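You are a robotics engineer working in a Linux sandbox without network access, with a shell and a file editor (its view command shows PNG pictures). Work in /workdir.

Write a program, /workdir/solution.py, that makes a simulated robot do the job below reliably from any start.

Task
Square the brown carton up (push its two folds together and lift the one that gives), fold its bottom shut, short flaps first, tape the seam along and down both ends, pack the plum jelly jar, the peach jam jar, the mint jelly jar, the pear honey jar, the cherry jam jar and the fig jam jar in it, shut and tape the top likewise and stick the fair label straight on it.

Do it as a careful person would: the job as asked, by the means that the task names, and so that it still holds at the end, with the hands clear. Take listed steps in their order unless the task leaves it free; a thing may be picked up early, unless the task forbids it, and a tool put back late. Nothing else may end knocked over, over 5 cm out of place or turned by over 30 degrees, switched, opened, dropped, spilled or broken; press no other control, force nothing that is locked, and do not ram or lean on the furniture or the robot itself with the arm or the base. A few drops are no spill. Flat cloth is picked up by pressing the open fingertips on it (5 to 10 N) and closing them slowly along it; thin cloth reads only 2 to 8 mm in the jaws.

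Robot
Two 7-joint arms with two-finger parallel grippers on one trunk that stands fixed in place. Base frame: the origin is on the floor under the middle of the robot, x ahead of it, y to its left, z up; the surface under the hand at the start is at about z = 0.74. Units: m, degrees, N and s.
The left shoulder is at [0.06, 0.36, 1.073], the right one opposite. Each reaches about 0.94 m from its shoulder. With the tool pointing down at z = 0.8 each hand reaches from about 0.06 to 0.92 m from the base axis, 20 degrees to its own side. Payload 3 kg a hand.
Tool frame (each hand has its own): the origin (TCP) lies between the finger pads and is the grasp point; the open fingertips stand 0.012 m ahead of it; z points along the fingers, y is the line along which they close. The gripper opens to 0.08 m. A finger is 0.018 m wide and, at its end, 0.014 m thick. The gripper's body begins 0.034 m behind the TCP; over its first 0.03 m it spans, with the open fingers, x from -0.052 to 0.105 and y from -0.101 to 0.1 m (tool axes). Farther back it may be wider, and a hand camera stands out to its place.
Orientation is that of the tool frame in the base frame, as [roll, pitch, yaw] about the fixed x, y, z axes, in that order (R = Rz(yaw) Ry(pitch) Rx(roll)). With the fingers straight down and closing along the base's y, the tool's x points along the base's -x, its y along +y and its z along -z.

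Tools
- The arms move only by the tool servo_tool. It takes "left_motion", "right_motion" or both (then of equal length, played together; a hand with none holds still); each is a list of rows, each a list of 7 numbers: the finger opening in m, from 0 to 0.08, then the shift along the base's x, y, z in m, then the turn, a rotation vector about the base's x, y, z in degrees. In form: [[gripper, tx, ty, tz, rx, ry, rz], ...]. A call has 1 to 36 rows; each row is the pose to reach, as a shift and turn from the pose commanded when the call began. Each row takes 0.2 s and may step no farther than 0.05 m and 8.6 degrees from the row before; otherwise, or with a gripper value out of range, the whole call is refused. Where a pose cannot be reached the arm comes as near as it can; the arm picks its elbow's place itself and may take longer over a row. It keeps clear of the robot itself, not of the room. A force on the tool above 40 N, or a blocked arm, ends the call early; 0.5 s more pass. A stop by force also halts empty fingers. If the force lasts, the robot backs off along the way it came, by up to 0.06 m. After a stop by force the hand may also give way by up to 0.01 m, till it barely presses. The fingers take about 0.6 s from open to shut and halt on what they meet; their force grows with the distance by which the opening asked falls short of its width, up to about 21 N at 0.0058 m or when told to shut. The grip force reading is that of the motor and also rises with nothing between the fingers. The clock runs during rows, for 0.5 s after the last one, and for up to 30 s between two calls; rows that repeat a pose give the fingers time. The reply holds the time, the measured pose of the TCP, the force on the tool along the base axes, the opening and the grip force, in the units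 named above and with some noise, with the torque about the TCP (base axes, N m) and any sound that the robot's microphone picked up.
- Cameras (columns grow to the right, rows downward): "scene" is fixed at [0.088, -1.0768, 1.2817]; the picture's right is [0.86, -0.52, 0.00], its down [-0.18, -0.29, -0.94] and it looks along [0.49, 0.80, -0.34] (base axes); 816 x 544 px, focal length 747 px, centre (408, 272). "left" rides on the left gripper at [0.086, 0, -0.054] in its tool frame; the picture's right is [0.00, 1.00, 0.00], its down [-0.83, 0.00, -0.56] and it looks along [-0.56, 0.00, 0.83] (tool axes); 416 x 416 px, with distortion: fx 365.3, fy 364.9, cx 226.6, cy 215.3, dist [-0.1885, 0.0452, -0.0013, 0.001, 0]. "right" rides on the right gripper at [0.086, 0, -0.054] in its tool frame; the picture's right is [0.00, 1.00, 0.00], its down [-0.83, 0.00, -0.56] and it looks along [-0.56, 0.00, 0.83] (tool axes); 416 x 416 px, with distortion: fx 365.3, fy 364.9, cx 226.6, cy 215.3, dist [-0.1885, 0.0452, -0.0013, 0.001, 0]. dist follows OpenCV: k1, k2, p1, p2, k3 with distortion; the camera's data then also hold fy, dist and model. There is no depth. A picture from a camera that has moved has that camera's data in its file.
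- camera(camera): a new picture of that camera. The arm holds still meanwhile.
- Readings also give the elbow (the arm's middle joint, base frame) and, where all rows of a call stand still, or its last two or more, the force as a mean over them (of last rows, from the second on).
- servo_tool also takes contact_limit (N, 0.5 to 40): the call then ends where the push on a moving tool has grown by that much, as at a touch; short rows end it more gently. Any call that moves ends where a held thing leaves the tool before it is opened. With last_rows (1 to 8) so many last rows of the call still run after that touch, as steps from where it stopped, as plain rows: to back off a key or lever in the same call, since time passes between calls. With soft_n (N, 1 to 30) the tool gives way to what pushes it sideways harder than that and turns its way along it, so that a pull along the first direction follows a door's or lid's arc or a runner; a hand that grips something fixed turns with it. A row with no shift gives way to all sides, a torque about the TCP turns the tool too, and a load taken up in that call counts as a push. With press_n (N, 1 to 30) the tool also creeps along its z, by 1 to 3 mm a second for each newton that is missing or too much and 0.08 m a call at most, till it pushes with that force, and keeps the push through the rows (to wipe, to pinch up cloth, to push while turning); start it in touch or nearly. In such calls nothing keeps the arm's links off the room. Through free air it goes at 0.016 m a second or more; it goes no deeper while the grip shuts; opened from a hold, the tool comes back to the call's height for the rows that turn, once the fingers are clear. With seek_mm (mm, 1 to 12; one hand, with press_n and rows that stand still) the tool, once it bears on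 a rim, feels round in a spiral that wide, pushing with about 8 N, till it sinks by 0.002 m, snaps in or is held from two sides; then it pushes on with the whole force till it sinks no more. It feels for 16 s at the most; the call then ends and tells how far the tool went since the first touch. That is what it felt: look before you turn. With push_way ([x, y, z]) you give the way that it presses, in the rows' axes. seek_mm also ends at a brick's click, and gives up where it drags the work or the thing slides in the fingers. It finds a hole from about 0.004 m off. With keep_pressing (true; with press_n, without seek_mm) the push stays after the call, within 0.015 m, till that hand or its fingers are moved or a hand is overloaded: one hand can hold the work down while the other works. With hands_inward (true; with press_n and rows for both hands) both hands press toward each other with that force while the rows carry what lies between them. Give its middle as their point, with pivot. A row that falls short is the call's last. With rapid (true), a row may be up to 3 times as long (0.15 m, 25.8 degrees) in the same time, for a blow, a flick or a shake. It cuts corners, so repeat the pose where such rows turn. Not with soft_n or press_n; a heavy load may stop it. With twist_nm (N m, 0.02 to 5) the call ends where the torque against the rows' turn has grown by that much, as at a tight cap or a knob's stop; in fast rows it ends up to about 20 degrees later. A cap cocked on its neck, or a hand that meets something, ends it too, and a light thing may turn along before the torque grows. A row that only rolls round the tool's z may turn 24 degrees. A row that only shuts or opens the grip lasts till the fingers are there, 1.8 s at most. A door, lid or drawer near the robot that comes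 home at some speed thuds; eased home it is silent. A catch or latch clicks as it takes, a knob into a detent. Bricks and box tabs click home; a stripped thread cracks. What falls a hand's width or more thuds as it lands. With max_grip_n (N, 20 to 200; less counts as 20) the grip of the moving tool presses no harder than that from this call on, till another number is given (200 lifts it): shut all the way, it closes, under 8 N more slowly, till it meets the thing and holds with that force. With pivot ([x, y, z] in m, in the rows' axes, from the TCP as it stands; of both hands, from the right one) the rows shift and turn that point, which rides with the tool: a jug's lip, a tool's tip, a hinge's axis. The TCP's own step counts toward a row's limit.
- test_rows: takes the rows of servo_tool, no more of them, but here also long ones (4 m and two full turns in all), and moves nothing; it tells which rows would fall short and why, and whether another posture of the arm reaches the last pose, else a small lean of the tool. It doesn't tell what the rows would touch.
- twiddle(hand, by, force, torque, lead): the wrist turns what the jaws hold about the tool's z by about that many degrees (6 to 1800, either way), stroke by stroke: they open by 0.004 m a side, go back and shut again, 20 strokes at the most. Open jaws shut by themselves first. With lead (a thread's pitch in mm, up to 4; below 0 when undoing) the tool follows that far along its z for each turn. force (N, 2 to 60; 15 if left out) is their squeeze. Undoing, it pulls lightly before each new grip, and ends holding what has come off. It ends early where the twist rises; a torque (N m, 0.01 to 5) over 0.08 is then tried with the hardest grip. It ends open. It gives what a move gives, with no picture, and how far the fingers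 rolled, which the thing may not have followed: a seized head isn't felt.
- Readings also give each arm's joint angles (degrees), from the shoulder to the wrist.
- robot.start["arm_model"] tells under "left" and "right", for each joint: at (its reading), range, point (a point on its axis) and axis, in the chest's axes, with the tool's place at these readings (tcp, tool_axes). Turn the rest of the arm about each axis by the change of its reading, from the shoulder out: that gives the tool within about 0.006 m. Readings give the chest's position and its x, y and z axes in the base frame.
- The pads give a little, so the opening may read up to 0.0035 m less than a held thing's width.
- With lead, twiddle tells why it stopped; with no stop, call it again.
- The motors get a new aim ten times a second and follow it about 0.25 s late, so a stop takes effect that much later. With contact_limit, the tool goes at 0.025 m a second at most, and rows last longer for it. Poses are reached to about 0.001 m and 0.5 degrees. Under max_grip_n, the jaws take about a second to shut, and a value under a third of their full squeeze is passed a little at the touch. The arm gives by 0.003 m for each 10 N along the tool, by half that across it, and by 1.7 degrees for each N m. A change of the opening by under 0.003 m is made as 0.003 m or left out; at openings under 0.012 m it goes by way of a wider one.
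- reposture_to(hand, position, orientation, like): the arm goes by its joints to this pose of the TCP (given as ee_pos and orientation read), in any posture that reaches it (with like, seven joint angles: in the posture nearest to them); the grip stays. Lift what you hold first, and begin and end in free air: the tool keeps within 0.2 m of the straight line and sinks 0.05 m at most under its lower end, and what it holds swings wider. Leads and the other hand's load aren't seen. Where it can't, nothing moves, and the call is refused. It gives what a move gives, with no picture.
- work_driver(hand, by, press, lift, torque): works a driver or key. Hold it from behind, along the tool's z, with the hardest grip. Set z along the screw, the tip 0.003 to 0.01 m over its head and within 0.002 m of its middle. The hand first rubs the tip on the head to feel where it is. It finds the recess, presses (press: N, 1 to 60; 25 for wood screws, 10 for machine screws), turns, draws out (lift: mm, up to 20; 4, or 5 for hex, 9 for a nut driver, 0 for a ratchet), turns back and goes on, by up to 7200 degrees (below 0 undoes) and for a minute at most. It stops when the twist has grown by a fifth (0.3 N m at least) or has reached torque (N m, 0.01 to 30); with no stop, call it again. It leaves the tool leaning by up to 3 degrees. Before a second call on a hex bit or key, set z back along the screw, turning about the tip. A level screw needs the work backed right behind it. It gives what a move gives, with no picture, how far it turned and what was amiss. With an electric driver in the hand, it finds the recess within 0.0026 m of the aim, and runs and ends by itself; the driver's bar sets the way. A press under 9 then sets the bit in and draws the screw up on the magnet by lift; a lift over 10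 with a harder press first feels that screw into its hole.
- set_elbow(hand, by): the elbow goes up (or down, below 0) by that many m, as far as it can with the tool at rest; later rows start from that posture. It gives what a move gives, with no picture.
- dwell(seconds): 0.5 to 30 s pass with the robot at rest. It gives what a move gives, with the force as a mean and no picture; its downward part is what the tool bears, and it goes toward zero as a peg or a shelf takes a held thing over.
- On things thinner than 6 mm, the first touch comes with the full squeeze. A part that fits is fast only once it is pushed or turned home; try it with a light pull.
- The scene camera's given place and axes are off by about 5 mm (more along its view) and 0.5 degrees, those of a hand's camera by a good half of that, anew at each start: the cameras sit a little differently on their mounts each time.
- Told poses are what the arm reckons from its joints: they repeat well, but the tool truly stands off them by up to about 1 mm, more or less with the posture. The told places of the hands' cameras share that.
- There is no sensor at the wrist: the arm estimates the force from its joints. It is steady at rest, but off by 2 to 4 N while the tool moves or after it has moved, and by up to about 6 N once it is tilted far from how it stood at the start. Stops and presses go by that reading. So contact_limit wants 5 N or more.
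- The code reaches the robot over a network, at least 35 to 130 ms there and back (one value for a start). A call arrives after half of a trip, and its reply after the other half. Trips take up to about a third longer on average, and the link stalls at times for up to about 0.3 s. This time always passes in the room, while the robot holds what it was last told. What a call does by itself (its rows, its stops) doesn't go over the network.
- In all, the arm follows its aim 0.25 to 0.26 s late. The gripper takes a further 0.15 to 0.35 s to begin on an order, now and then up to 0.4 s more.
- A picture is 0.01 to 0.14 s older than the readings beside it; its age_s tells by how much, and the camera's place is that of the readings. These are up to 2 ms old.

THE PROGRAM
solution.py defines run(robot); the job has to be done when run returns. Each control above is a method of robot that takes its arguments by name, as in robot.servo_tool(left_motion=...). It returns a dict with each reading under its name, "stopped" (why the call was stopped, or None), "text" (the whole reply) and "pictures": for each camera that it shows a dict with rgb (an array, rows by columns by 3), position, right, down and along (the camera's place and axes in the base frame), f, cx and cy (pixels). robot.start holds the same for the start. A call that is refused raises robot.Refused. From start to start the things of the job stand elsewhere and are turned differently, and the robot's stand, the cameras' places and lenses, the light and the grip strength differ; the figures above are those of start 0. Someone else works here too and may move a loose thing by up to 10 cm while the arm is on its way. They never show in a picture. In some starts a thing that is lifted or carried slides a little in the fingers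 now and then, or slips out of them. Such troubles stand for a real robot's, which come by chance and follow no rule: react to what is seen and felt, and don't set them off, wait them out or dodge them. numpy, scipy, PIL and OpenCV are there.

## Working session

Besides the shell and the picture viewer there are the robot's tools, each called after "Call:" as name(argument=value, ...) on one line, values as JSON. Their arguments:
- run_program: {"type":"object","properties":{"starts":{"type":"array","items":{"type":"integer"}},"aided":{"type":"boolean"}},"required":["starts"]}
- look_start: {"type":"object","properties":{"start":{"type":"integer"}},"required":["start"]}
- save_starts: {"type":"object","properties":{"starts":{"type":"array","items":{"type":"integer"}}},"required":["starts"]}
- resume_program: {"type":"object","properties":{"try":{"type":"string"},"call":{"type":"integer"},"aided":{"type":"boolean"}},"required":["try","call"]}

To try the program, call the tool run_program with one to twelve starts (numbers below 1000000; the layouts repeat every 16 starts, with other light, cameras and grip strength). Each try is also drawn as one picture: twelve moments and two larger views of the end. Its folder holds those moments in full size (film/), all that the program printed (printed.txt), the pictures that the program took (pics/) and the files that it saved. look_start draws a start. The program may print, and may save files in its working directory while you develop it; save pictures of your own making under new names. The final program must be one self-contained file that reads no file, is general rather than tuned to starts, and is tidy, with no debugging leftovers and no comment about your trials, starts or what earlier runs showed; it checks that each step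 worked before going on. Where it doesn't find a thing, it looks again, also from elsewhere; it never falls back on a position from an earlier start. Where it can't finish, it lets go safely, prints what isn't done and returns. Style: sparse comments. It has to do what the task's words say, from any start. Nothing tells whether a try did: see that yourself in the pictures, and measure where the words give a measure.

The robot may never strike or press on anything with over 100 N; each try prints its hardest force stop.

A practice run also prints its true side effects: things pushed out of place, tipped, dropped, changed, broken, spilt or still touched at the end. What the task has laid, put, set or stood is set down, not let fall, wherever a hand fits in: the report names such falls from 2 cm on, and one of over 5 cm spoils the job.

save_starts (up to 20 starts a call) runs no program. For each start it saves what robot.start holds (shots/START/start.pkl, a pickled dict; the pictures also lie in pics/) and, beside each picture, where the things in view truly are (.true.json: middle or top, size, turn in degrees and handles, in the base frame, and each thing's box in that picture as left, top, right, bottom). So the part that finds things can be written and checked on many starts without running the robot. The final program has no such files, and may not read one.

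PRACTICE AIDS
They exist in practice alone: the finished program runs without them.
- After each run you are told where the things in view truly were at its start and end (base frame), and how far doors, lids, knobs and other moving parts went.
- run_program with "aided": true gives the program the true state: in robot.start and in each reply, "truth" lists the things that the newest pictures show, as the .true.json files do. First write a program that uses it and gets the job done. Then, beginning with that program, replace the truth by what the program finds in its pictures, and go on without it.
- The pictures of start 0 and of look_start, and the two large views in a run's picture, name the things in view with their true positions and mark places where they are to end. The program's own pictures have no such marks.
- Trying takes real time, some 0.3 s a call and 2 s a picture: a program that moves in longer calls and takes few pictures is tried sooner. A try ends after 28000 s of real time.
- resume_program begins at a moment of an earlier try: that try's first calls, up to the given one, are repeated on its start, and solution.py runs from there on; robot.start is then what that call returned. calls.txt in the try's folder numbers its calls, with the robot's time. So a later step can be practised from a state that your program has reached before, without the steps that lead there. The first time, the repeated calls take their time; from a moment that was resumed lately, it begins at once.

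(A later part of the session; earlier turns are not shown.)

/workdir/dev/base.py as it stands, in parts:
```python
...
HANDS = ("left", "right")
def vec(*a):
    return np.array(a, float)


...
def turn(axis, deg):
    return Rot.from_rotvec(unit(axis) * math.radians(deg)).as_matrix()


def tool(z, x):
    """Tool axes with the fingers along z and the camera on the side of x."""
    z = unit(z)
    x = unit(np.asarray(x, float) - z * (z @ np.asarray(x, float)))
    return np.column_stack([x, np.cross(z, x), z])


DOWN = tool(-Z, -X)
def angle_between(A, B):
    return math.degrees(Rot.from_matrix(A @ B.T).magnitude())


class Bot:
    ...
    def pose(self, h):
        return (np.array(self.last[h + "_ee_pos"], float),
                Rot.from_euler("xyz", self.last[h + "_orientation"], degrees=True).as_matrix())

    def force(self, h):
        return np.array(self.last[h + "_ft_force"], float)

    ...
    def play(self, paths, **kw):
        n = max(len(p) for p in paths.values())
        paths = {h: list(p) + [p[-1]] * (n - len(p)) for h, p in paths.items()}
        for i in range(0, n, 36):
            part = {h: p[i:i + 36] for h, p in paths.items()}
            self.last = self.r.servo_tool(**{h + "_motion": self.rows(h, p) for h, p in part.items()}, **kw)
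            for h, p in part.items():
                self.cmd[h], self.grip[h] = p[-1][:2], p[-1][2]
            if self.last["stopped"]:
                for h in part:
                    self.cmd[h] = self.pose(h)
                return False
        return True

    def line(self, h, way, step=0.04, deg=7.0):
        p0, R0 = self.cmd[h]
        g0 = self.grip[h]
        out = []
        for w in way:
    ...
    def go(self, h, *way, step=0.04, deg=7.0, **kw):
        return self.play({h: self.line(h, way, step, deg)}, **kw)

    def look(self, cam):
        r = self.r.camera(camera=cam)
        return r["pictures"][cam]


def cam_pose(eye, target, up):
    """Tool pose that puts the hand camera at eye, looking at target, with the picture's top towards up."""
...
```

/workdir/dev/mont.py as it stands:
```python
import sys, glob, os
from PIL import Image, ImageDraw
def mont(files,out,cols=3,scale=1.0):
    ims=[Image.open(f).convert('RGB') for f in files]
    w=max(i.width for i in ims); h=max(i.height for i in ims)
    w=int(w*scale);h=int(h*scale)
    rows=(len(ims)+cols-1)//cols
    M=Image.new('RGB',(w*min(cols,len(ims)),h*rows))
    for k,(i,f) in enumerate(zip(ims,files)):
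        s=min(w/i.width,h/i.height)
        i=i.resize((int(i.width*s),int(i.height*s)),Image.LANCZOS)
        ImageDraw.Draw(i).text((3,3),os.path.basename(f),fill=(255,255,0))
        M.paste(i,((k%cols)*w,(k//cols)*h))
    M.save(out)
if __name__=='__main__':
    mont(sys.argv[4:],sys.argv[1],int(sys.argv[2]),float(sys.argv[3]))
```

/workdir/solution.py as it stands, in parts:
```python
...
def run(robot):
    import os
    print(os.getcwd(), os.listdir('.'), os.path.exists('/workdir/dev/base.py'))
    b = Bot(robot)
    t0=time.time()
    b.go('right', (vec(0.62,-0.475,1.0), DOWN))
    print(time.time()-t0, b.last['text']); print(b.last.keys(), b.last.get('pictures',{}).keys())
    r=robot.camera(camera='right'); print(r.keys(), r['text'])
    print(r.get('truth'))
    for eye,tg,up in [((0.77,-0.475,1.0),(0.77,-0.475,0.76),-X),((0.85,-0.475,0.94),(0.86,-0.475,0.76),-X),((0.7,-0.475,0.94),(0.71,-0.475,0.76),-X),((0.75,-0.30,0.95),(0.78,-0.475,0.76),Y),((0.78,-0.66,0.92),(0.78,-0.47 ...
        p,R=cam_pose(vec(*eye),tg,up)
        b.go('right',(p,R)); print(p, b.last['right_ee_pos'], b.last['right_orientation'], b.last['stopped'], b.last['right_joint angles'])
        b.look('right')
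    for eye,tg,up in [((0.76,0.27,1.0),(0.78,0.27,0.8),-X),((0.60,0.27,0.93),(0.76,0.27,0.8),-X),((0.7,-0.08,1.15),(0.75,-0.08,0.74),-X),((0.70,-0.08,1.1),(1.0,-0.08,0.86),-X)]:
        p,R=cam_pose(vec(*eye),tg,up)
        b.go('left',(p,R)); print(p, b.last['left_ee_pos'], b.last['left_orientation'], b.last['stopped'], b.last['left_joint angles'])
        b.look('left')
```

View /workdir/v/a.png

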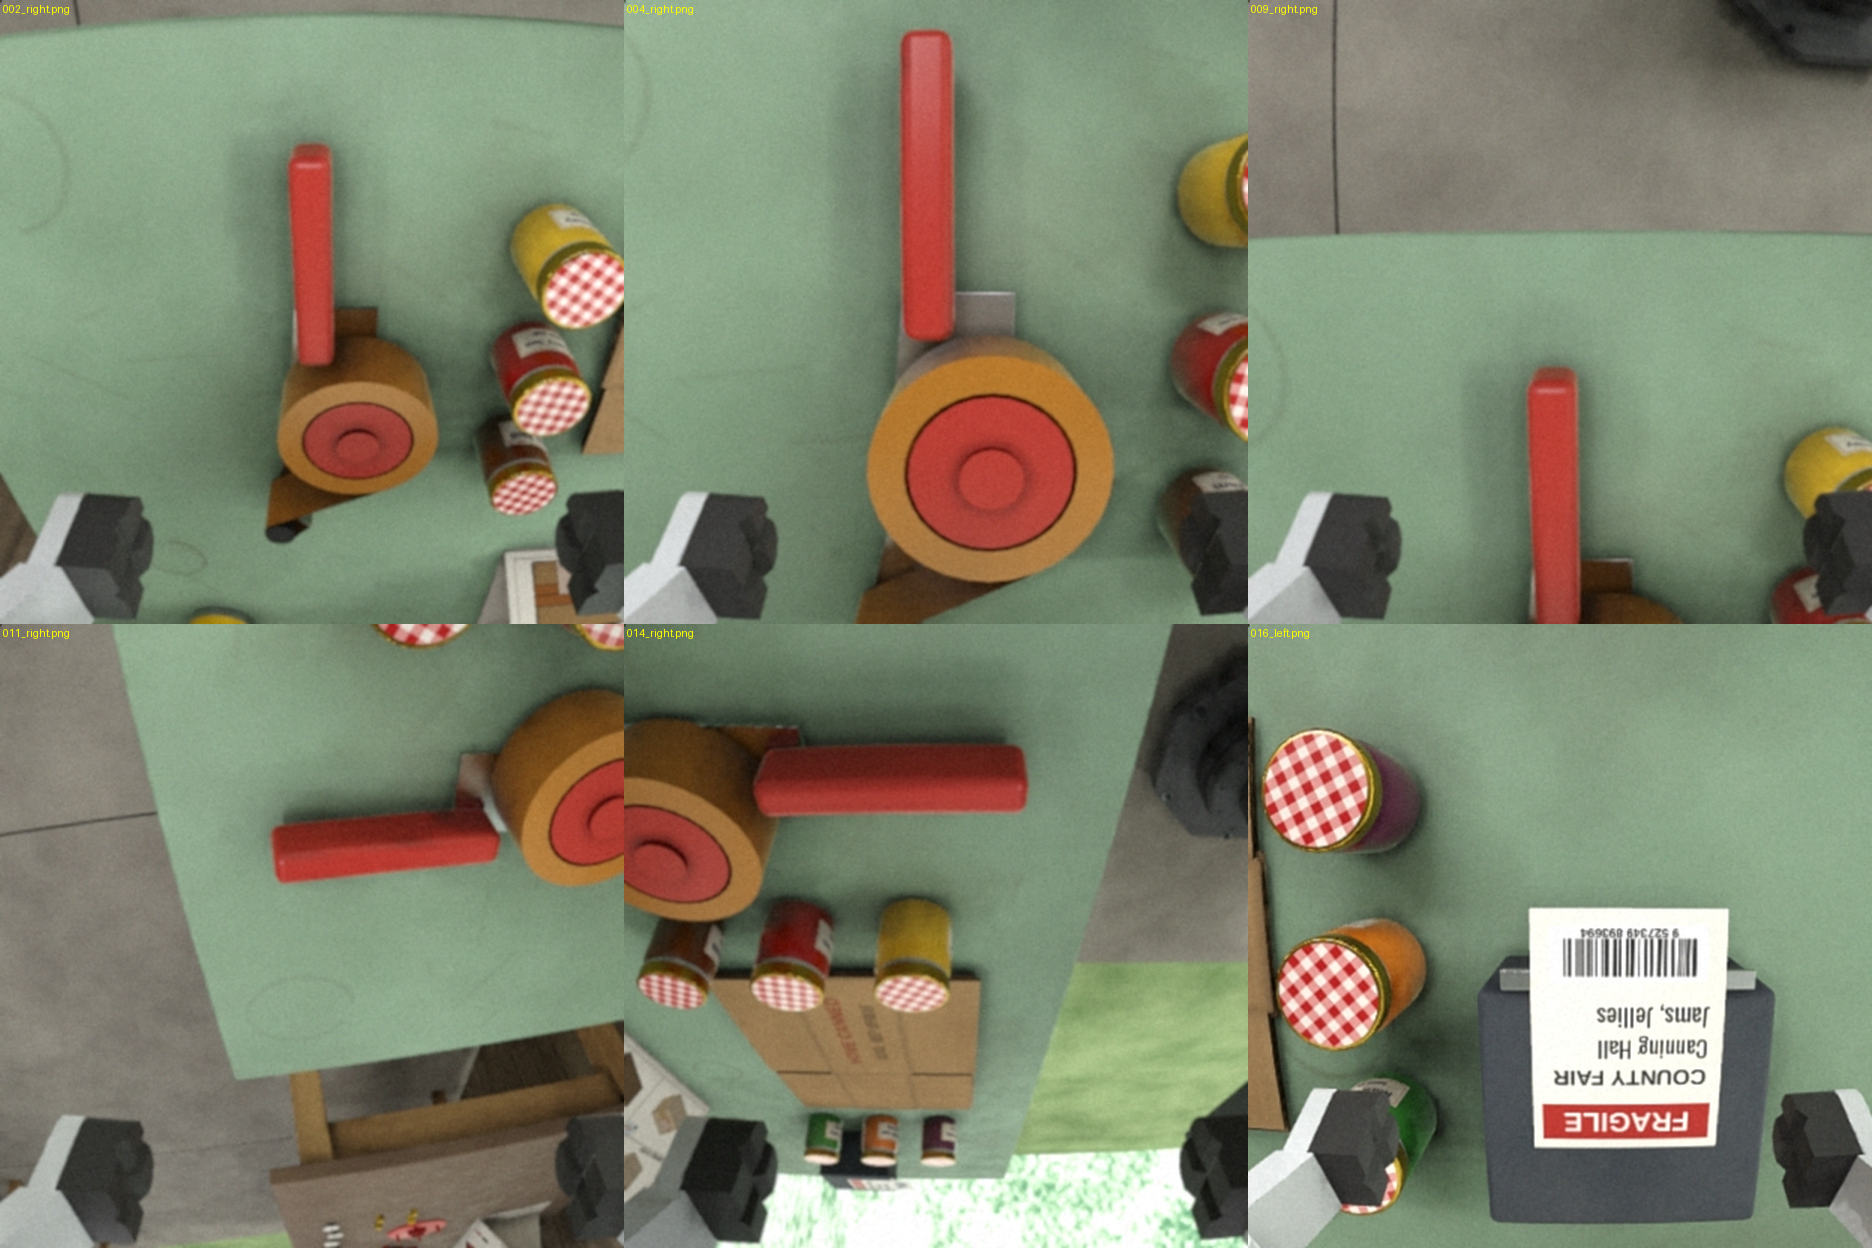

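View /workdir/v/b.png

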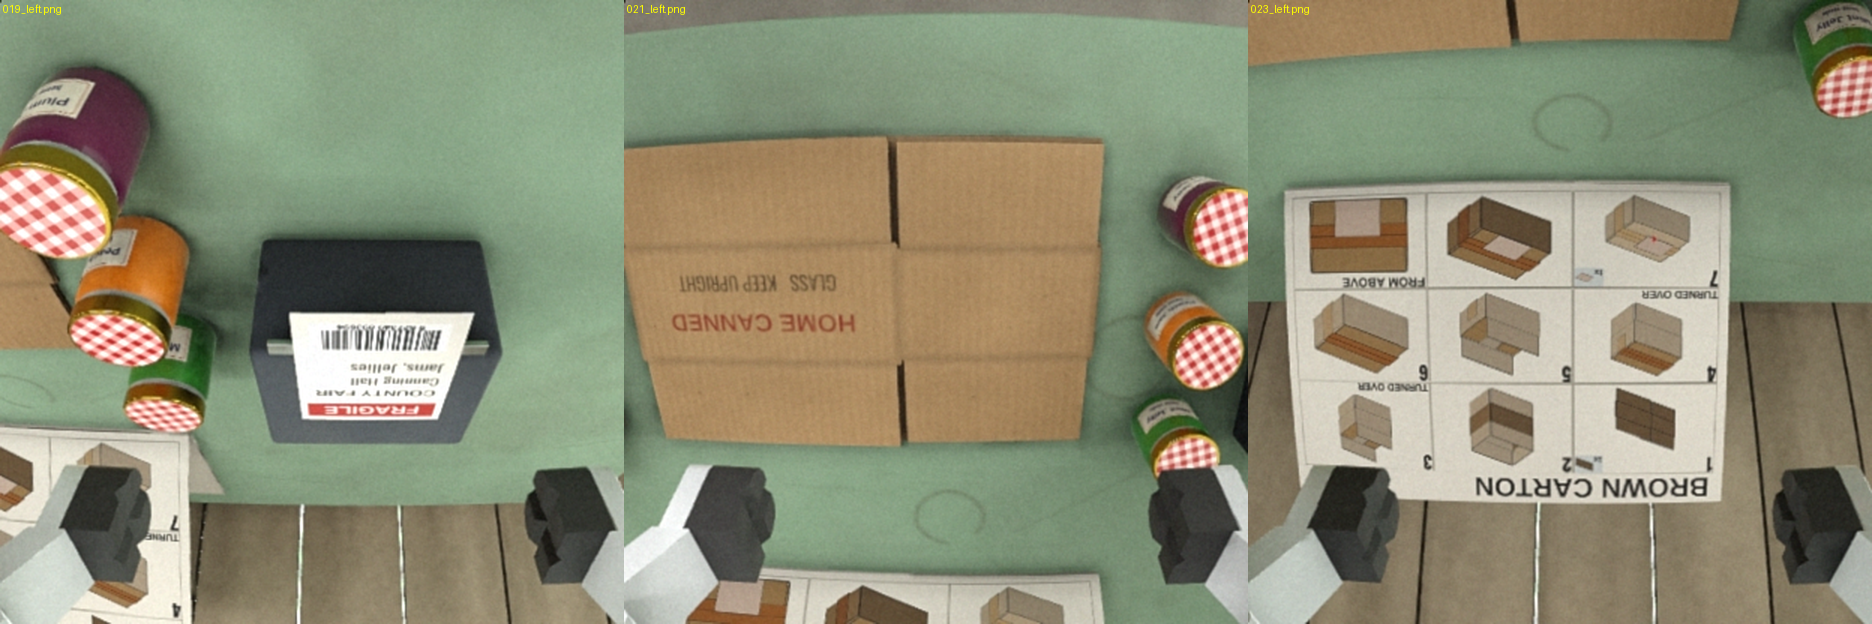

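```bash
cd /workdir; cat > dev/kin.py <<'EOF'
import numpy as np, pickle, math
from scipy.spatial.transform import Rotation as Rot
S=pickle.load(open('/workdir/shots/0/start.pkl','rb'))
CH=np.array(S['chest position'])
def rod(a,t):
    K=np.array([[0,-a[2],a[1]],[a[2],0,-a[0]],[-a[1],a[0],0]])
    return np.eye(3)+math.sin(t)*K+(1-math.cos(t))*K@K
class Arm:
    def __init__(s,h):
        m=S['arm_model'][h]; s.at=np.array(m['at']); s.rng=np.array(m['range']); s.pt=np.array(m['point'])+CH
        s.ax=np.array(m['axis']); s.ax/=np.linalg.norm(s.ax,axis=1)[:,None]; s.tcp=np.array(m['tcp'])+CH; s.R=Rot.from_matrix(np.array(m['tool_axes']).T).as_matrix()
    def fk(s,q,full=False):
        R=np.eye(3);t=np.zeros(3);P=[];A=[]
        for i in range(7):
            P.append(R@s.pt[i]+t);A.append(R@s.ax[i])
            Ri=rod(s.ax[i],math.radians(q[i]-s.at[i]))
            t=t+R@(s.pt[i]-Ri@s.pt[i]);R=R@Ri
        p=R@s.tcp+t;Rt=R@s.R
        return (p,Rt,np.array(P),np.array(A)) if full else (p,Rt)
    def ik(s,p,R,q0=None,it=100,margin=4,centre=0.0):
        q=np.array(s.at if q0 is None else q0,float)
        lo,hi=s.rng[:,0]+margin,s.rng[:,1]-margin
        lo[3]=28
        for _ in range(it):
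            pp,RR,P,A=s.fk(q,True)
            e=np.r_[p-pp,0.2*Rot.from_matrix(R@RR.T).as_rotvec()]
            if np.linalg.norm(e)<1e-4: break
            J=np.vstack([np.cross(A,pp-P).T,0.2*A.T])
            w=np.ones(7)
            for k in range(3):
                Jw=J*w
                dq=w*(Jw.T@np.linalg.solve(Jw@Jw.T+1e-4*np.eye(6),e))
                bad=((q<=lo+1e-6)&(dq<0))|((q>=hi-1e-6)&(dq>0))
                if not bad.any(): break
                w[bad]=0
            dq=np.degrees(dq); dq*=min(1,15/max(1e-9,np.abs(dq).max()))
            q=np.clip(q+dq,lo,hi)
        return q,np.linalg.norm(e)
    def best(s,p,R,n=25,seed=0):
        rs=np.random.RandomState(seed);out=[]
        for k in range(n):
            q0=s.at+rs.randn(7)*np.array([30,20,40,20,70,40,90])*(k>0)
            q,e=s.ik(p,R,np.clip(q0,s.rng[:,0]+5,s.rng[:,1]-5))
            if e<5e-4: out.append((min((q-s.rng[:,0]).min(),(s.rng[:,1]-q).min()),q))
        out.sort(key=lambda a:-a[0]); return out
ARM={h:Arm(h) for h in ('left','right')}
EOF
python3 - <<'EOF'
import re
s=open('/workdir/dev/base.py').read()
s=s.replace('''                self.cmd[h], self.grip[h] = p[-1][:2], p[-1][2]
''','''                self.cmd[h], self.grip[h] = p[-1][:2], p[-1][2]
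            extra = self.last["text"].split("chest axes")[-1].split("\\n", 1)[1:] + self.last["text"].split("time:")[:1]
            if any(e.strip() for e in extra):
                print("   TEXT", extra)
            for h in part:
                e = np.linalg.norm(self.cmd[h][0] - self.pose(h)[0])
                a = angle_between(self.cmd[h][1], self.pose(h)[1])
                if e > 0.004 or a > 2:
                    print("   OFF", h, round(e, 4), round(a, 1), self.last["stopped"], self.last["text"])
''')
s+='''

def show(b, tag, hs=HANDS):
    L = b.last
    print(tag, "t", L["time"], "stop", L["stopped"])
    for h in hs:
        print("   ", h, L[h + "_ee_pos"], L[h + "_orientation"], "F", L[h + "_ft_force"], "T", L[h + "_ft_torque"], "op", L[h + "_opening"], L[h + "_finger_force"], "q", [round(q) for q in L[h + "_joint angles"]])
'''
open('/workdir/dev/base.py','w').write(s)
EOF
cat > dev/e1.py <<'EOF'
def run(robot):
    b = Bot(robot)
    b.go('right', (vec(0.70,-0.497,0.9), DOWN,0.06),(vec(0.70,-0.497,0.767),))
    show(b,'at',['right'])
    b.go('right',(None,None,0.0)); show(b,'grip',['right'])
    b.go('right',(vec(0.70,-0.497,0.95),)); robot.dwell(seconds=1); show(b,'lift',['right'])
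    b.look('right')
    b.go('right',(vec(0.55,-0.25,0.95),turn(Z,60)@DOWN)); show(b,'turn',['right'])
    b.look('right')
    head=vec(0.55,-0.25,0.95)+turn(Z,60)@vec(0.20,0,0)
    print(head)
    for d,up in [((-0.05,0.06,0.16),-X),((-0.12,0.1,0.06),-X),((0.0,0.17,0.06),Z),((-0.02,0.1,0.1),Y)]:
        p,R=cam_pose(head+vec(*d),head,up)
        b.go('left',(p,R)); show(b,'v',['left']); b.look('left')
        if np.linalg.norm(b.cmd['left'][0]-b.pose('left')[0])>0.004: b.cmd['left']=b.pose('left')
    b.look('scene')
EOF
cat dev/base.py dev/e1.py > solution.py
```

```text
(no output)
```

Call:
run_program(starts=[9], aided=true)

```text
start 9: the program ran to its end; ended at 23 s after 16 calls; force stops 0; side effects: fair gun is still touched; picture: runs/003_start9/film.png
truly, at the start (base frame, m): brown carton middle [0.75, -0.028, 0.742], turned -90.0 degrees; plum jelly jar middle [0.68, 0.143, 0.772], turned -65.0 degrees; brown carton inside top [0.71, -0.028, 0.816], turned -90.0 degrees; peach jam jar middle [0.766, 0.143, 0.772], turned -52.0 degrees; mint jelly jar middle [0.852, 0.143, 0.772], turned -74.0 degrees; pear honey jar middle [0.68, -0.343, 0.772], turned -120.0 degrees; cherry jam jar middle [0.766, -0.343, 0.772], turned -102.0 degrees; fig jam jar middle [0.852, -0.343, 0.772], turned -115.0 degrees; fair label middle [0.778, 0.27, 0.815], turned -90.0 degrees; brown carton right bottom flap middle [0.671, -0.205, 0.744], turned to -0.0 degrees (shut 90.0, open 0.0); brown carton back bottom flap middle [0.667, -0.173, 0.751], turned to 0.0 degrees (shut 90.0, open 0.0); brown carton left bottom flap middle [0.671, 0.005, 0.748], turned to 0.0 degrees (shut 90.0, open 0.0); brown carton back wall middle [0.75, -0.173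, 0.751], turned to 178.0 degrees (shut 90.0, open 0.0); brown carton front bottom flap middle [0.667, -0.028, 0.742], turned to 0.0 degrees (shut 90.0, open 0.0); brown carton left wall middle [0.75, 0.005, 0.748], turned to 2.0 degrees (shut 90.0, open 0.0); label feeder middle [0.811, 0.27, 0.777], turned -90.0 degrees
truly, at the end (base frame, m): brown carton middle [0.75, -0.028, 0.742], turned -90.0 degrees; plum jelly jar middle [0.68, 0.143, 0.772], turned -65.0 degrees; brown carton inside top [0.71, -0.028, 0.816], turned -90.0 degrees; peach jam jar middle [0.766, 0.143, 0.772], turned -52.0 degrees; mint jelly jar middle [0.852, 0.143, 0.772], turned -74.0 degrees; pear honey jar middle [0.68, -0.343, 0.772], turned -120.0 degrees; cherry jam jar middle [0.766, -0.343, 0.772], turned -102.0 degrees; fig jam jar middle [0.852, -0.343, 0.772], turned -115.0 degrees; fair label middle [0.778, 0.27, 0.815], turned -90.0 degrees; red tape gun middle [0.568, -0.182, 0.951], turned 60.0 degrees; brown carton left bottom flap middle [0.671, 0.005, 0.748], turned to 0.0 degrees (shut 90.0, open 0.0); brown carton front bottom flap middle [0.667, -0.028, 0.742], turned to 0.0 degrees (shut 90.0, open 0.0); brown carton right bottom flap middle [0.671, -0.205, 0.744], turned to -0.0 degrees (shut 90.0, open 0.0); brown carton back bottom flap middle [0.667, -0.173, 0.751], turned to 0.0 degrees (shut 90.0, open 0.0); brown carton left wall middle [0.75, 0.005, 0.748], turned to 2.0 degrees (shut 90.0, open 0.0); brown carton back wall middle [0.75, -0.173, 0.751], turned to 178.0 degrees (shut 90.0, open 0.0)
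truly, parts that move: brown carton right bottom flap turns from 90 (shut) to 0 (open) degrees: -0 at the start, -0 to -0 on the way, -0 at the end; brown carton back bottom flap turns from 90 (shut) to 0 (open) degrees: 0 at the start, 0 to 0 on the way, 0 at the end; brown carton left bottom flap turns from 90 (shut) to 0 (open) degrees: 0 at the start, 0 to 0 on the way, 0 at the end; brown carton back wall turns from 90 (shut) to 0 (open) degrees: 178 at the start, 178 to 178 on the way, 178 at the end; brown carton front bottom flap turns from 90 (shut) to 0 (open) degrees: 0 at the start, 0 to 0 on the way, 0 at the end; brown carton left wall turns from 90 (shut) to 0 (open) degrees: 2 at the start, 2 to 2 on the way, 2 at the end; brown carton back top flap turns from 90 (shut) to 0 (open) degrees: 0 at the start, 0 to 0 on the way, 0 at the end; brown carton right top flap turns from 90 (shut) to 0 (open) degrees: -0 at the start, -0 to -0 on the way, -0 at the end
at t 3.0 stop None
    right [0.7006, -0.4972, 0.7677] [-180.0, 0.0, 179.9] F [0.0, 0.9, 0.5] T [-0.07, 0.06, -0.03] op 0.0601 0.1 q [-9, 44, -3, 101, 4, 35, -14]
grip t 4.4 stop None
    right [0.6998, -0.4965, 0.7673] [-179.9, 0.0, 180.0] F [0.3, 0.9, 0.6] T [0.03, 0.22, -0.1] op 0.022 39.0 q [-9, 44, -3, 101, 4, 35, -14]
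lift t 5.9 stop None
    right [0.6989, -0.4968, 0.9498] [-179.9, -0.7, 179.9] F [-0.1, 1.1, -3.7] T [-0.26, 0.28, 0.12] op 0.022 39.0 q [-8, 26, -4, 101, 2, 54, -13]
turn t 10.1 stop None
    right [0.5496, -0.2496, 0.9503] [-179.4, -0.4, -120.0] F [1.1, 1.6, -4.8] T [-0.43, 0.15, -0.04] op 0.022 38.8 q [2, 2, 11, 136, -2, 42, -46]
[ 0.65       -0.07679492  0.95      ]
v t 12.9 stop None
    left [0.6656, -0.0432, 1.0383] [-158.5, -16.7, 173.5] F [-1.1, 0.6, 1.5] T [-0.1, -0.22, -0.01] op 0.0799 0.1 q [20, 41, 11, 65, 19, 82, 21]
v t 15.7 stop None
    left [0.6251, -0.007, 0.9918] [-120.6, 6.0, -170.0] F [-1.6, 0.6, 1.8] T [0.38, -0.18, 0.19] op 0.0799 0.0 q [1, 21, 29, 115, 86, 33, -40]
v t 19.3 stop None
    left [0.6506, 0.0189, 0.9401] [0.7, -75.0, 89.1] F [-2.7, 2.2, 2.5] T [0.4, -0.09, 0.35] op 0.0799 0.0 q [-13, 50, 31, 102, 92, 79, 30]
   OFF left 0.0653 94.7 None time: 22.8
left_ee_pos: [0.6456, -0.0198, 0.9732]
left_orientation: [101.0, -30.9, 42.0]
left_ft_force: [-2.2, 1.9, 2.2]
left_ft_torque: [0.15, -0.08, 0.16]
left_opening: 0.0799
left_finger_force: 0.0
left_joint angles: [24.9, 22.8, 6.6, 117.1, 163.6, 40.8, 66.8]
left_elbow: [0.235, 0.2679, 1.333]
left hand out of reach, approached as far as the arm can: row 12 (row 12: joint 5 at its end (1 is at the shoulder); short by 0.005 m and 6.0 degrees)
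right_ee_pos: [0.5497, -0.2502, 0.9497]
right_orientation: [-179.9, -0.1, -120.0]
right_ft_force: [0.6, 1.3, -3.8]
right_ft_torque: [-0.55, 0.23, 0.01]
right_opening: 0.022
right_finger_force: 38.9
right_joint angles: [1.7, 2.2, 11.0, 135.6, -0.8, 42.2, -46.8]
right_elbow: [0.153, -0.342, 1.3861]
left joints allow a turn about the tool's z of: [290.0, -60.0]
chest position: [0.0001, -0.0002, 1.0729]
chest axes: [[1.0, 0.0, -0.0001], [0.0, 1.0, 0.0001], [0.0001, -0.0001, 1.0]]
v t 22.8 stop None
    left [0.6456, -0.0198, 0.9732] [101.0, -30.9, 42.0] F [-2.2, 1.9, 2.2] T [0.15, -0.08, 0.16] op 0.0799 0.0 q [25, 23, 7, 117, 164, 41, 67]
```

```bash
cd /workdir; P=runs/003_start9/pics; python3 dev/mont.py v/a.png 3 1.5 $(ls $P/*_right.png $P/*_left.png | grep -v /000_)
```

```text
(no output)
```

View /workdir/v/a.png

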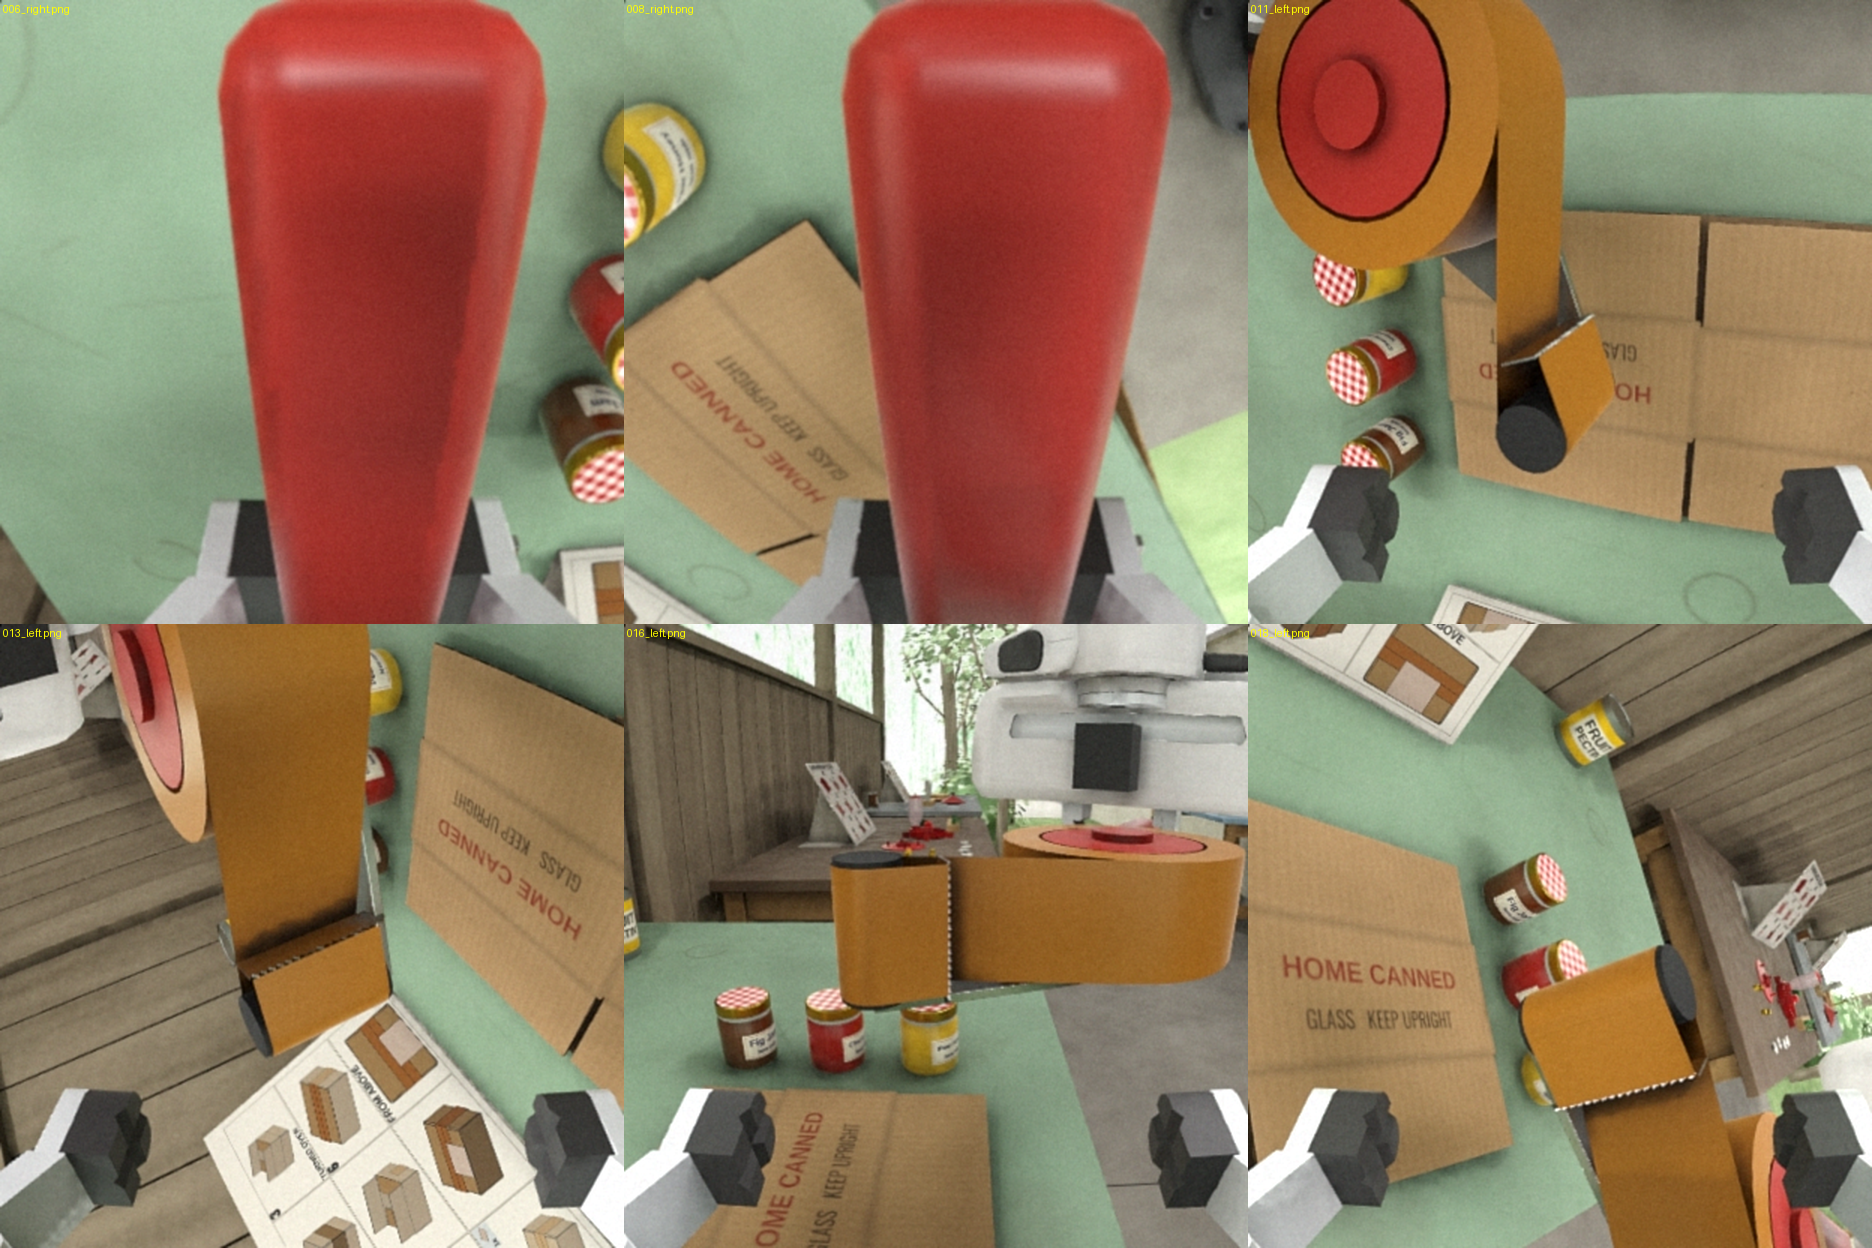

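```bash
cd /workdir; cat > dev/cam.py <<'EOF'
import json, numpy as np, cv2
from PIL import Image
def load(path):
    c=json.load(open(path.replace('.png','.json')))
    c={k:(np.array(v) if isinstance(v,list) else v) for k,v in c.items()}
    c['rgb']=np.array(Image.open(path).convert('RGB')); return c
def KD(c):
    return np.array([[c['f'],0,c['cx']],[0,c.get('fy',c['f']),c['cy']],[0,0,1.]]),np.array(c.get('dist',np.zeros(5)),float)
def axes(c): return np.array([c['right'],c['down'],c['along']])
def proj(c,P):
    P=np.atleast_2d(P); q=(P-c['position'])@axes(c).T
    K,D=KD(c); uv,_=cv2.projectPoints(q.reshape(-1,1,3),np.zeros(3),np.zeros(3),K,D); return uv.reshape(-1,2)
def ray(c,uv):
    K,D=KD(c); n=cv2.undistortPointsIter(np.array(uv,float).reshape(-1,1,2),K,D,None,None,(3,30,1e-9)).reshape(-1,2)
    d=np.c_[n,np.ones(len(n))]@axes(c); return d/np.linalg.norm(d,axis=1)[:,None]
def onz(c,uv,z):
    d=ray(c,uv); return c['position']+d*((z-c['position'][2])/d[:,2])[:,None]
def tri(obs):
    A=np.zeros((3,3));b=np.zeros(3)
    for c,uv in obs:
        d=ray(c,uv)[0];M=np.eye(3)-np.outer(d,d);A+=M;b+=M@c['position']
    p=np.linalg.solve(A,b); return p,[np.round(proj(c,p)[0]-uv,1) for c,uv in obs]
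def ortho(c,o,u,v,urange,vrange,res=0.0005,grid=0.01):
    us=np.arange(*urange,res);vs=np.arange(*vrange,res)[::-1]
    U,V=np.meshgrid(us,vs);P=o+U[...,None]*u+V[...,None]*v
    uv=proj(c,P.reshape(-1,3)).reshape(*U.shape,2).astype(np.float32)
    im=cv2.remap(c['rgb'],uv[...,0],uv[...,1],cv2.INTER_CUBIC)
    if grid:
        ov=im.copy()
        for g in np.arange(np.ceil(urange[0]/grid),urange[1]/grid):
            x=int(round((g*grid-urange[0])/res));cv2.line(ov,(x,0),(x,len(vs)),(0,255,255),1)
            if g%2==0: cv2.putText(im,f'{g*grid*1000:.0f}',(x+1,10),0,0.35,(255,255,0),1);cv2.putText(ov,f'{g*grid*1000:.0f}',(x+1,10),0,0.35,(255,255,0),1)
        for g in np.arange(np.ceil(vrange[0]/grid),vrange[1]/grid):
            y=len(vs)-1-int(round((g*grid-vrange[0])/res));cv2.line(ov,(0,y),(len(us),y),(0,255,255),1)
            if g%2==0: cv2.putText(im,f'{g*grid*1000:.0f}',(1,y-1),0,0.35,(255,255,0),1);cv2.putText(ov,f'{g*grid*1000:.0f}',(1,y-1),0,0.35,(255,255,0),1)
        im=cv2.addWeighted(im,0.75,ov,0.25,0)
    return im
EOF
cd dev; python3 - <<'EOF'
from cam import *
from scipy.spatial.transform import Rotation as Rot
P='../runs/003_start9/pics/'
a,b,c,d=[load(P+f) for f in ('011_left.png','013_left.png','016_left.png','018_left.png')]
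Rg=Rot.from_euler('z',60,degrees=True).as_matrix(); t=np.array([0.5497,-0.25,0.95])
def loc(p): return np.round(Rg.T@(p-t)*1000,1)
def px(x,y,col,row): return np.array([(x-624*col)/1.5-0.17,(y-624*row)/1.5-0.17])
for n,obs in {'roller top':[(a,px(1531,437,2,0)),(b,px(256,1020,0,1)),(c,px(868,859,1,1)),(d,px(1675,985,2,1))],
 'blade top':[(a,px(1540,352,2,0)),(b,px(254,979,0,1)),(c,px(948,861,1,1)),(d,px(1696,1076,2,1))],
 'blade bot':[(a,px(1593,317,2,0)),(b,px(383,921,0,1)),(c,px(950,996,1,1)),(d,px(1555,1109,2,1))],
 'blade root top':[(a,px(1504,364,2,0)),(b,px(237,961,0,1))],
 'hub top':[(a,px(1346,104,2,0)),(c,px(1122,833,1,1))]}.items():
    p,r=tri(obs);print(n,loc(p),r)
o=t+np.array([0,0,0.026])
ims=[ortho(a,o,Rg[:,0],Rg[:,1],(0.04,0.26),(-0.04,0.11),0.00025)]
e=load('../runs/002_start9/pics/004_right.png')
for z in (0.742,0.783,0.793):
    ims.append(ortho(e,np.array([0.70,-0.497,z]),np.array([1,0,0]),np.array([0,1,0]),(-0.1,0.12),(-0.04,0.11),0.00025))
Image.fromarray(np.vstack([np.hstack(ims[:2]),np.hstack(ims[2:])])).save('../v/a.png')
EOF
```

```text
roller top [207.2 -33.2  27.9] [array([-3.1,  1.9]), array([1.8, 2.4]), array([0.7, 1.4]), array([0.9, 2.7])]
blade top [197.5  -7.5  27.8] [array([-2.3,  4.9]), array([0.9, 1. ]), array([1.3, 1.8]), array([1., 4.])]
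blade bot [196.7  -8.8 -20.3] [array([-1.9,  1.2]), array([1.1, 1.5]), array([-0.8,  1.1]), array([1.2, 3.1])]
blade root top [189.  -14.7  28.8] [array([-1.4, -1.2]), array([0.9, 1.5])]
hub top [106.3  25.9  30.5] [array([-0.3,  1.2]), array([0.8, 0.2])]
```

View /workdir/v/a.png

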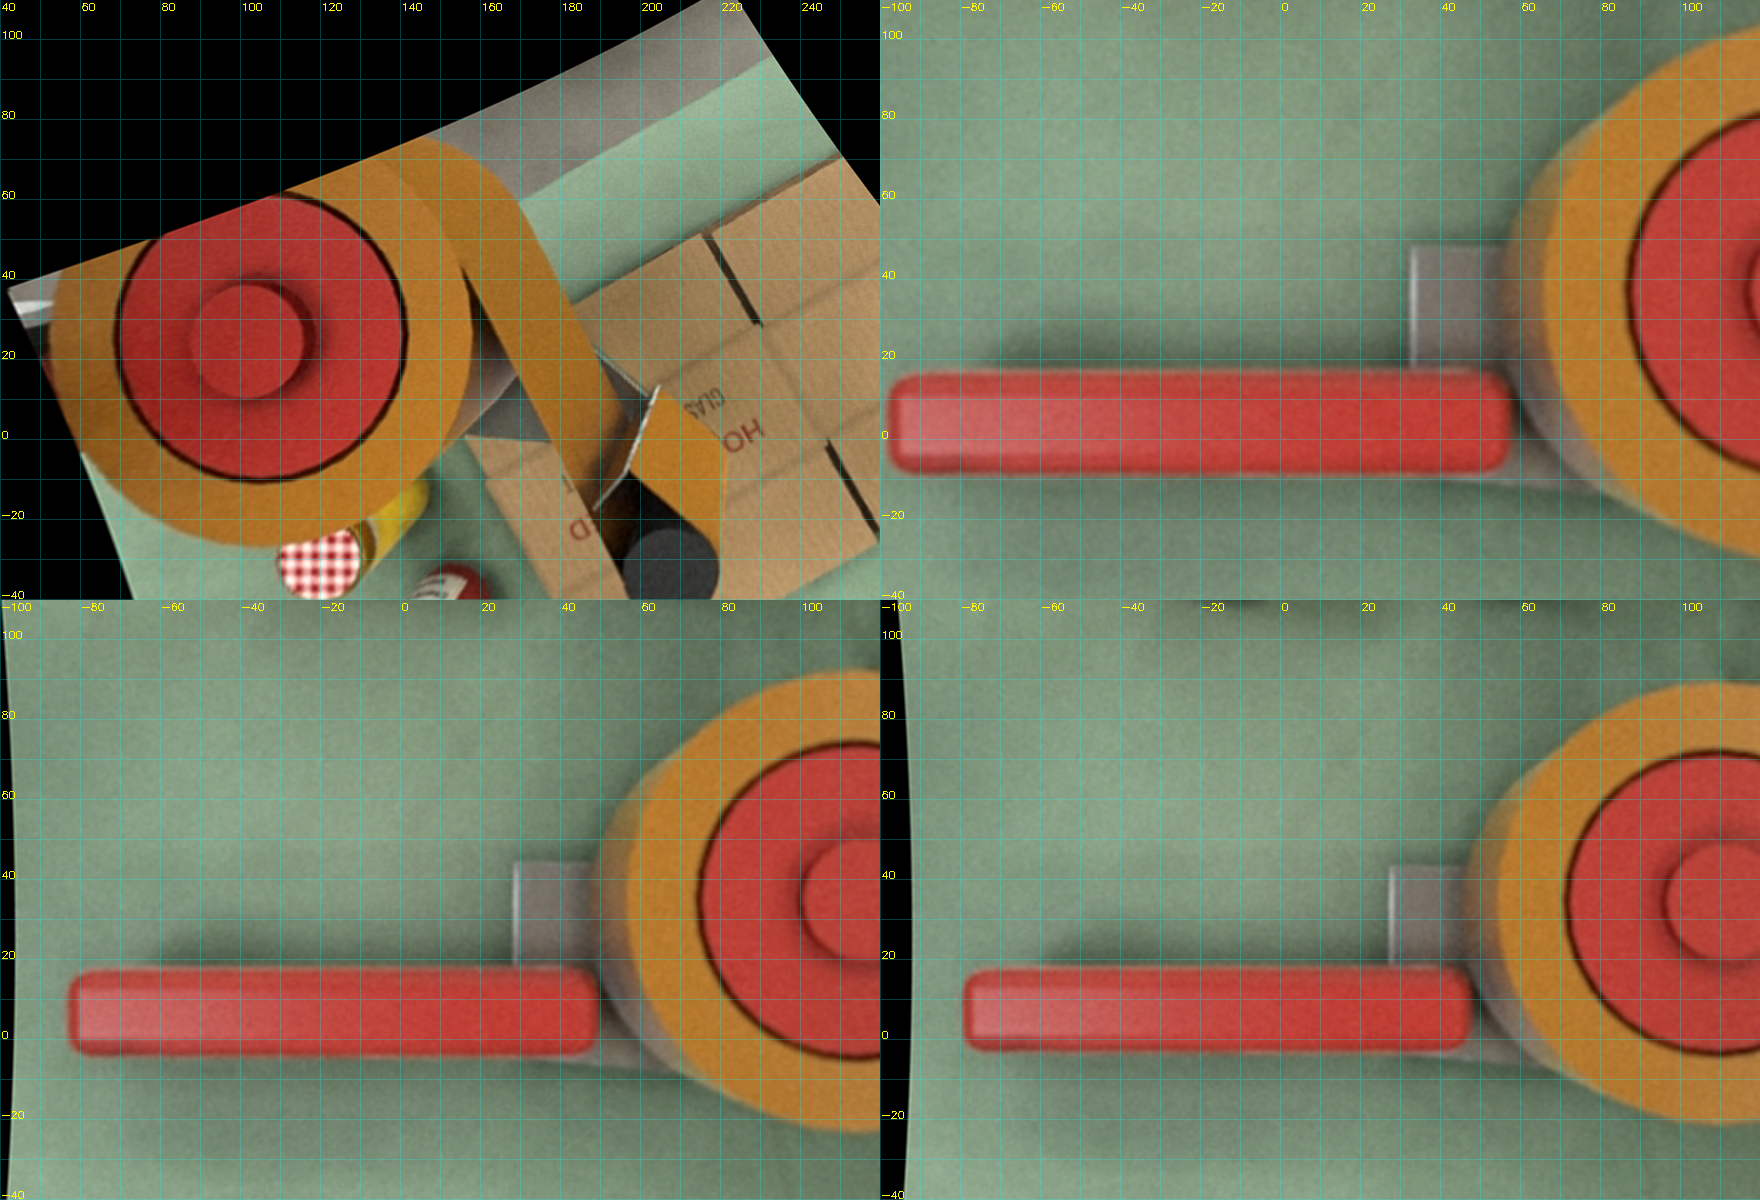

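```bash
cd /workdir
cat >> dev/base.py <<'EOF'


def truth(b, cam="scene", names=None, quiet=False):
    r = b.r.camera(camera=cam)
    T = {t["name"].replace("brown carton ", "").replace("brown ", ""): t for t in r.get("truth", [])}
    if not quiet:
        c = T.get("carton")
        print("    TR", c and (c["centre"], c["yaw"], c["tilt"]), {"".join(w[0] for w in n.split()): t["now"] for n, t in sorted(T.items()) if "now" in t})
    return T


def both(b, left, right, step=0.04, deg=7.0, **kw):
    return b.play({"left": b.line("left", left, step, deg), "right": b.line("right", right, step, deg)}, **kw)
EOF
cat > dev/e1.py <<'EOF'
def run(robot):
    b = Bot(robot)
    b.go('right', (vec(0.73,-0.11,0.85), DOWN,0.08),(vec(0.73,-0.11,0.775),))
    b.go('right',(vec(0.73,-0.11,0.755),),step=0.002,contact_limit=6); show(b,'touch',['right']); print(b.last['text'])
    p=b.cmd['right'][0]
    b.go('right',(p+vec(-0.08,0,0),),step=0.008,press_n=6); show(b,'drag',['right']); print(b.last['text'])
    b.cmd['right']=b.pose('right')
    b.go('right',(vec(0.65,-0.11,0.86),))
    T=truth(b)
    c=np.array(T['carton']['centre'])
    yl=c[1]+0.105; yr=c[1]-0.25; x=c[0]
    def hand(s,lean): return tool(vec(0,s*math.sin(math.radians(lean)),-math.cos(math.radians(lean))),s*Y)
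    RL,RR=hand(1,25),hand(-1,25)
    both(b,[(vec(x,yl+0.015,0.9),RL,0.04)],[(vec(x,yr-0.015,0.9),RR,0.04)])
    show(b,'above')
    both(b,[(vec(x,yl+0.012,0.757),RL,0.04)],[(vec(x,yr-0.012,0.757),RR,0.04)],step=0.02)
    show(b,'down'); truth(b); b.look('left'); b.look('right')
    for k in range(6):
        both(b,[(vec(x,yl+0.010-0.0015*k,0.757),)],[(vec(x,yr-0.010+0.0015*k,0.757),)],step=0.02)
        show(b,'in%d'%k)
        if abs(b.force('left')[1]-b.force('right')[1])>16: break
    truth(b)
EOF
cat dev/base.py dev/e1.py > solution.py
```

```text
(no output)
```

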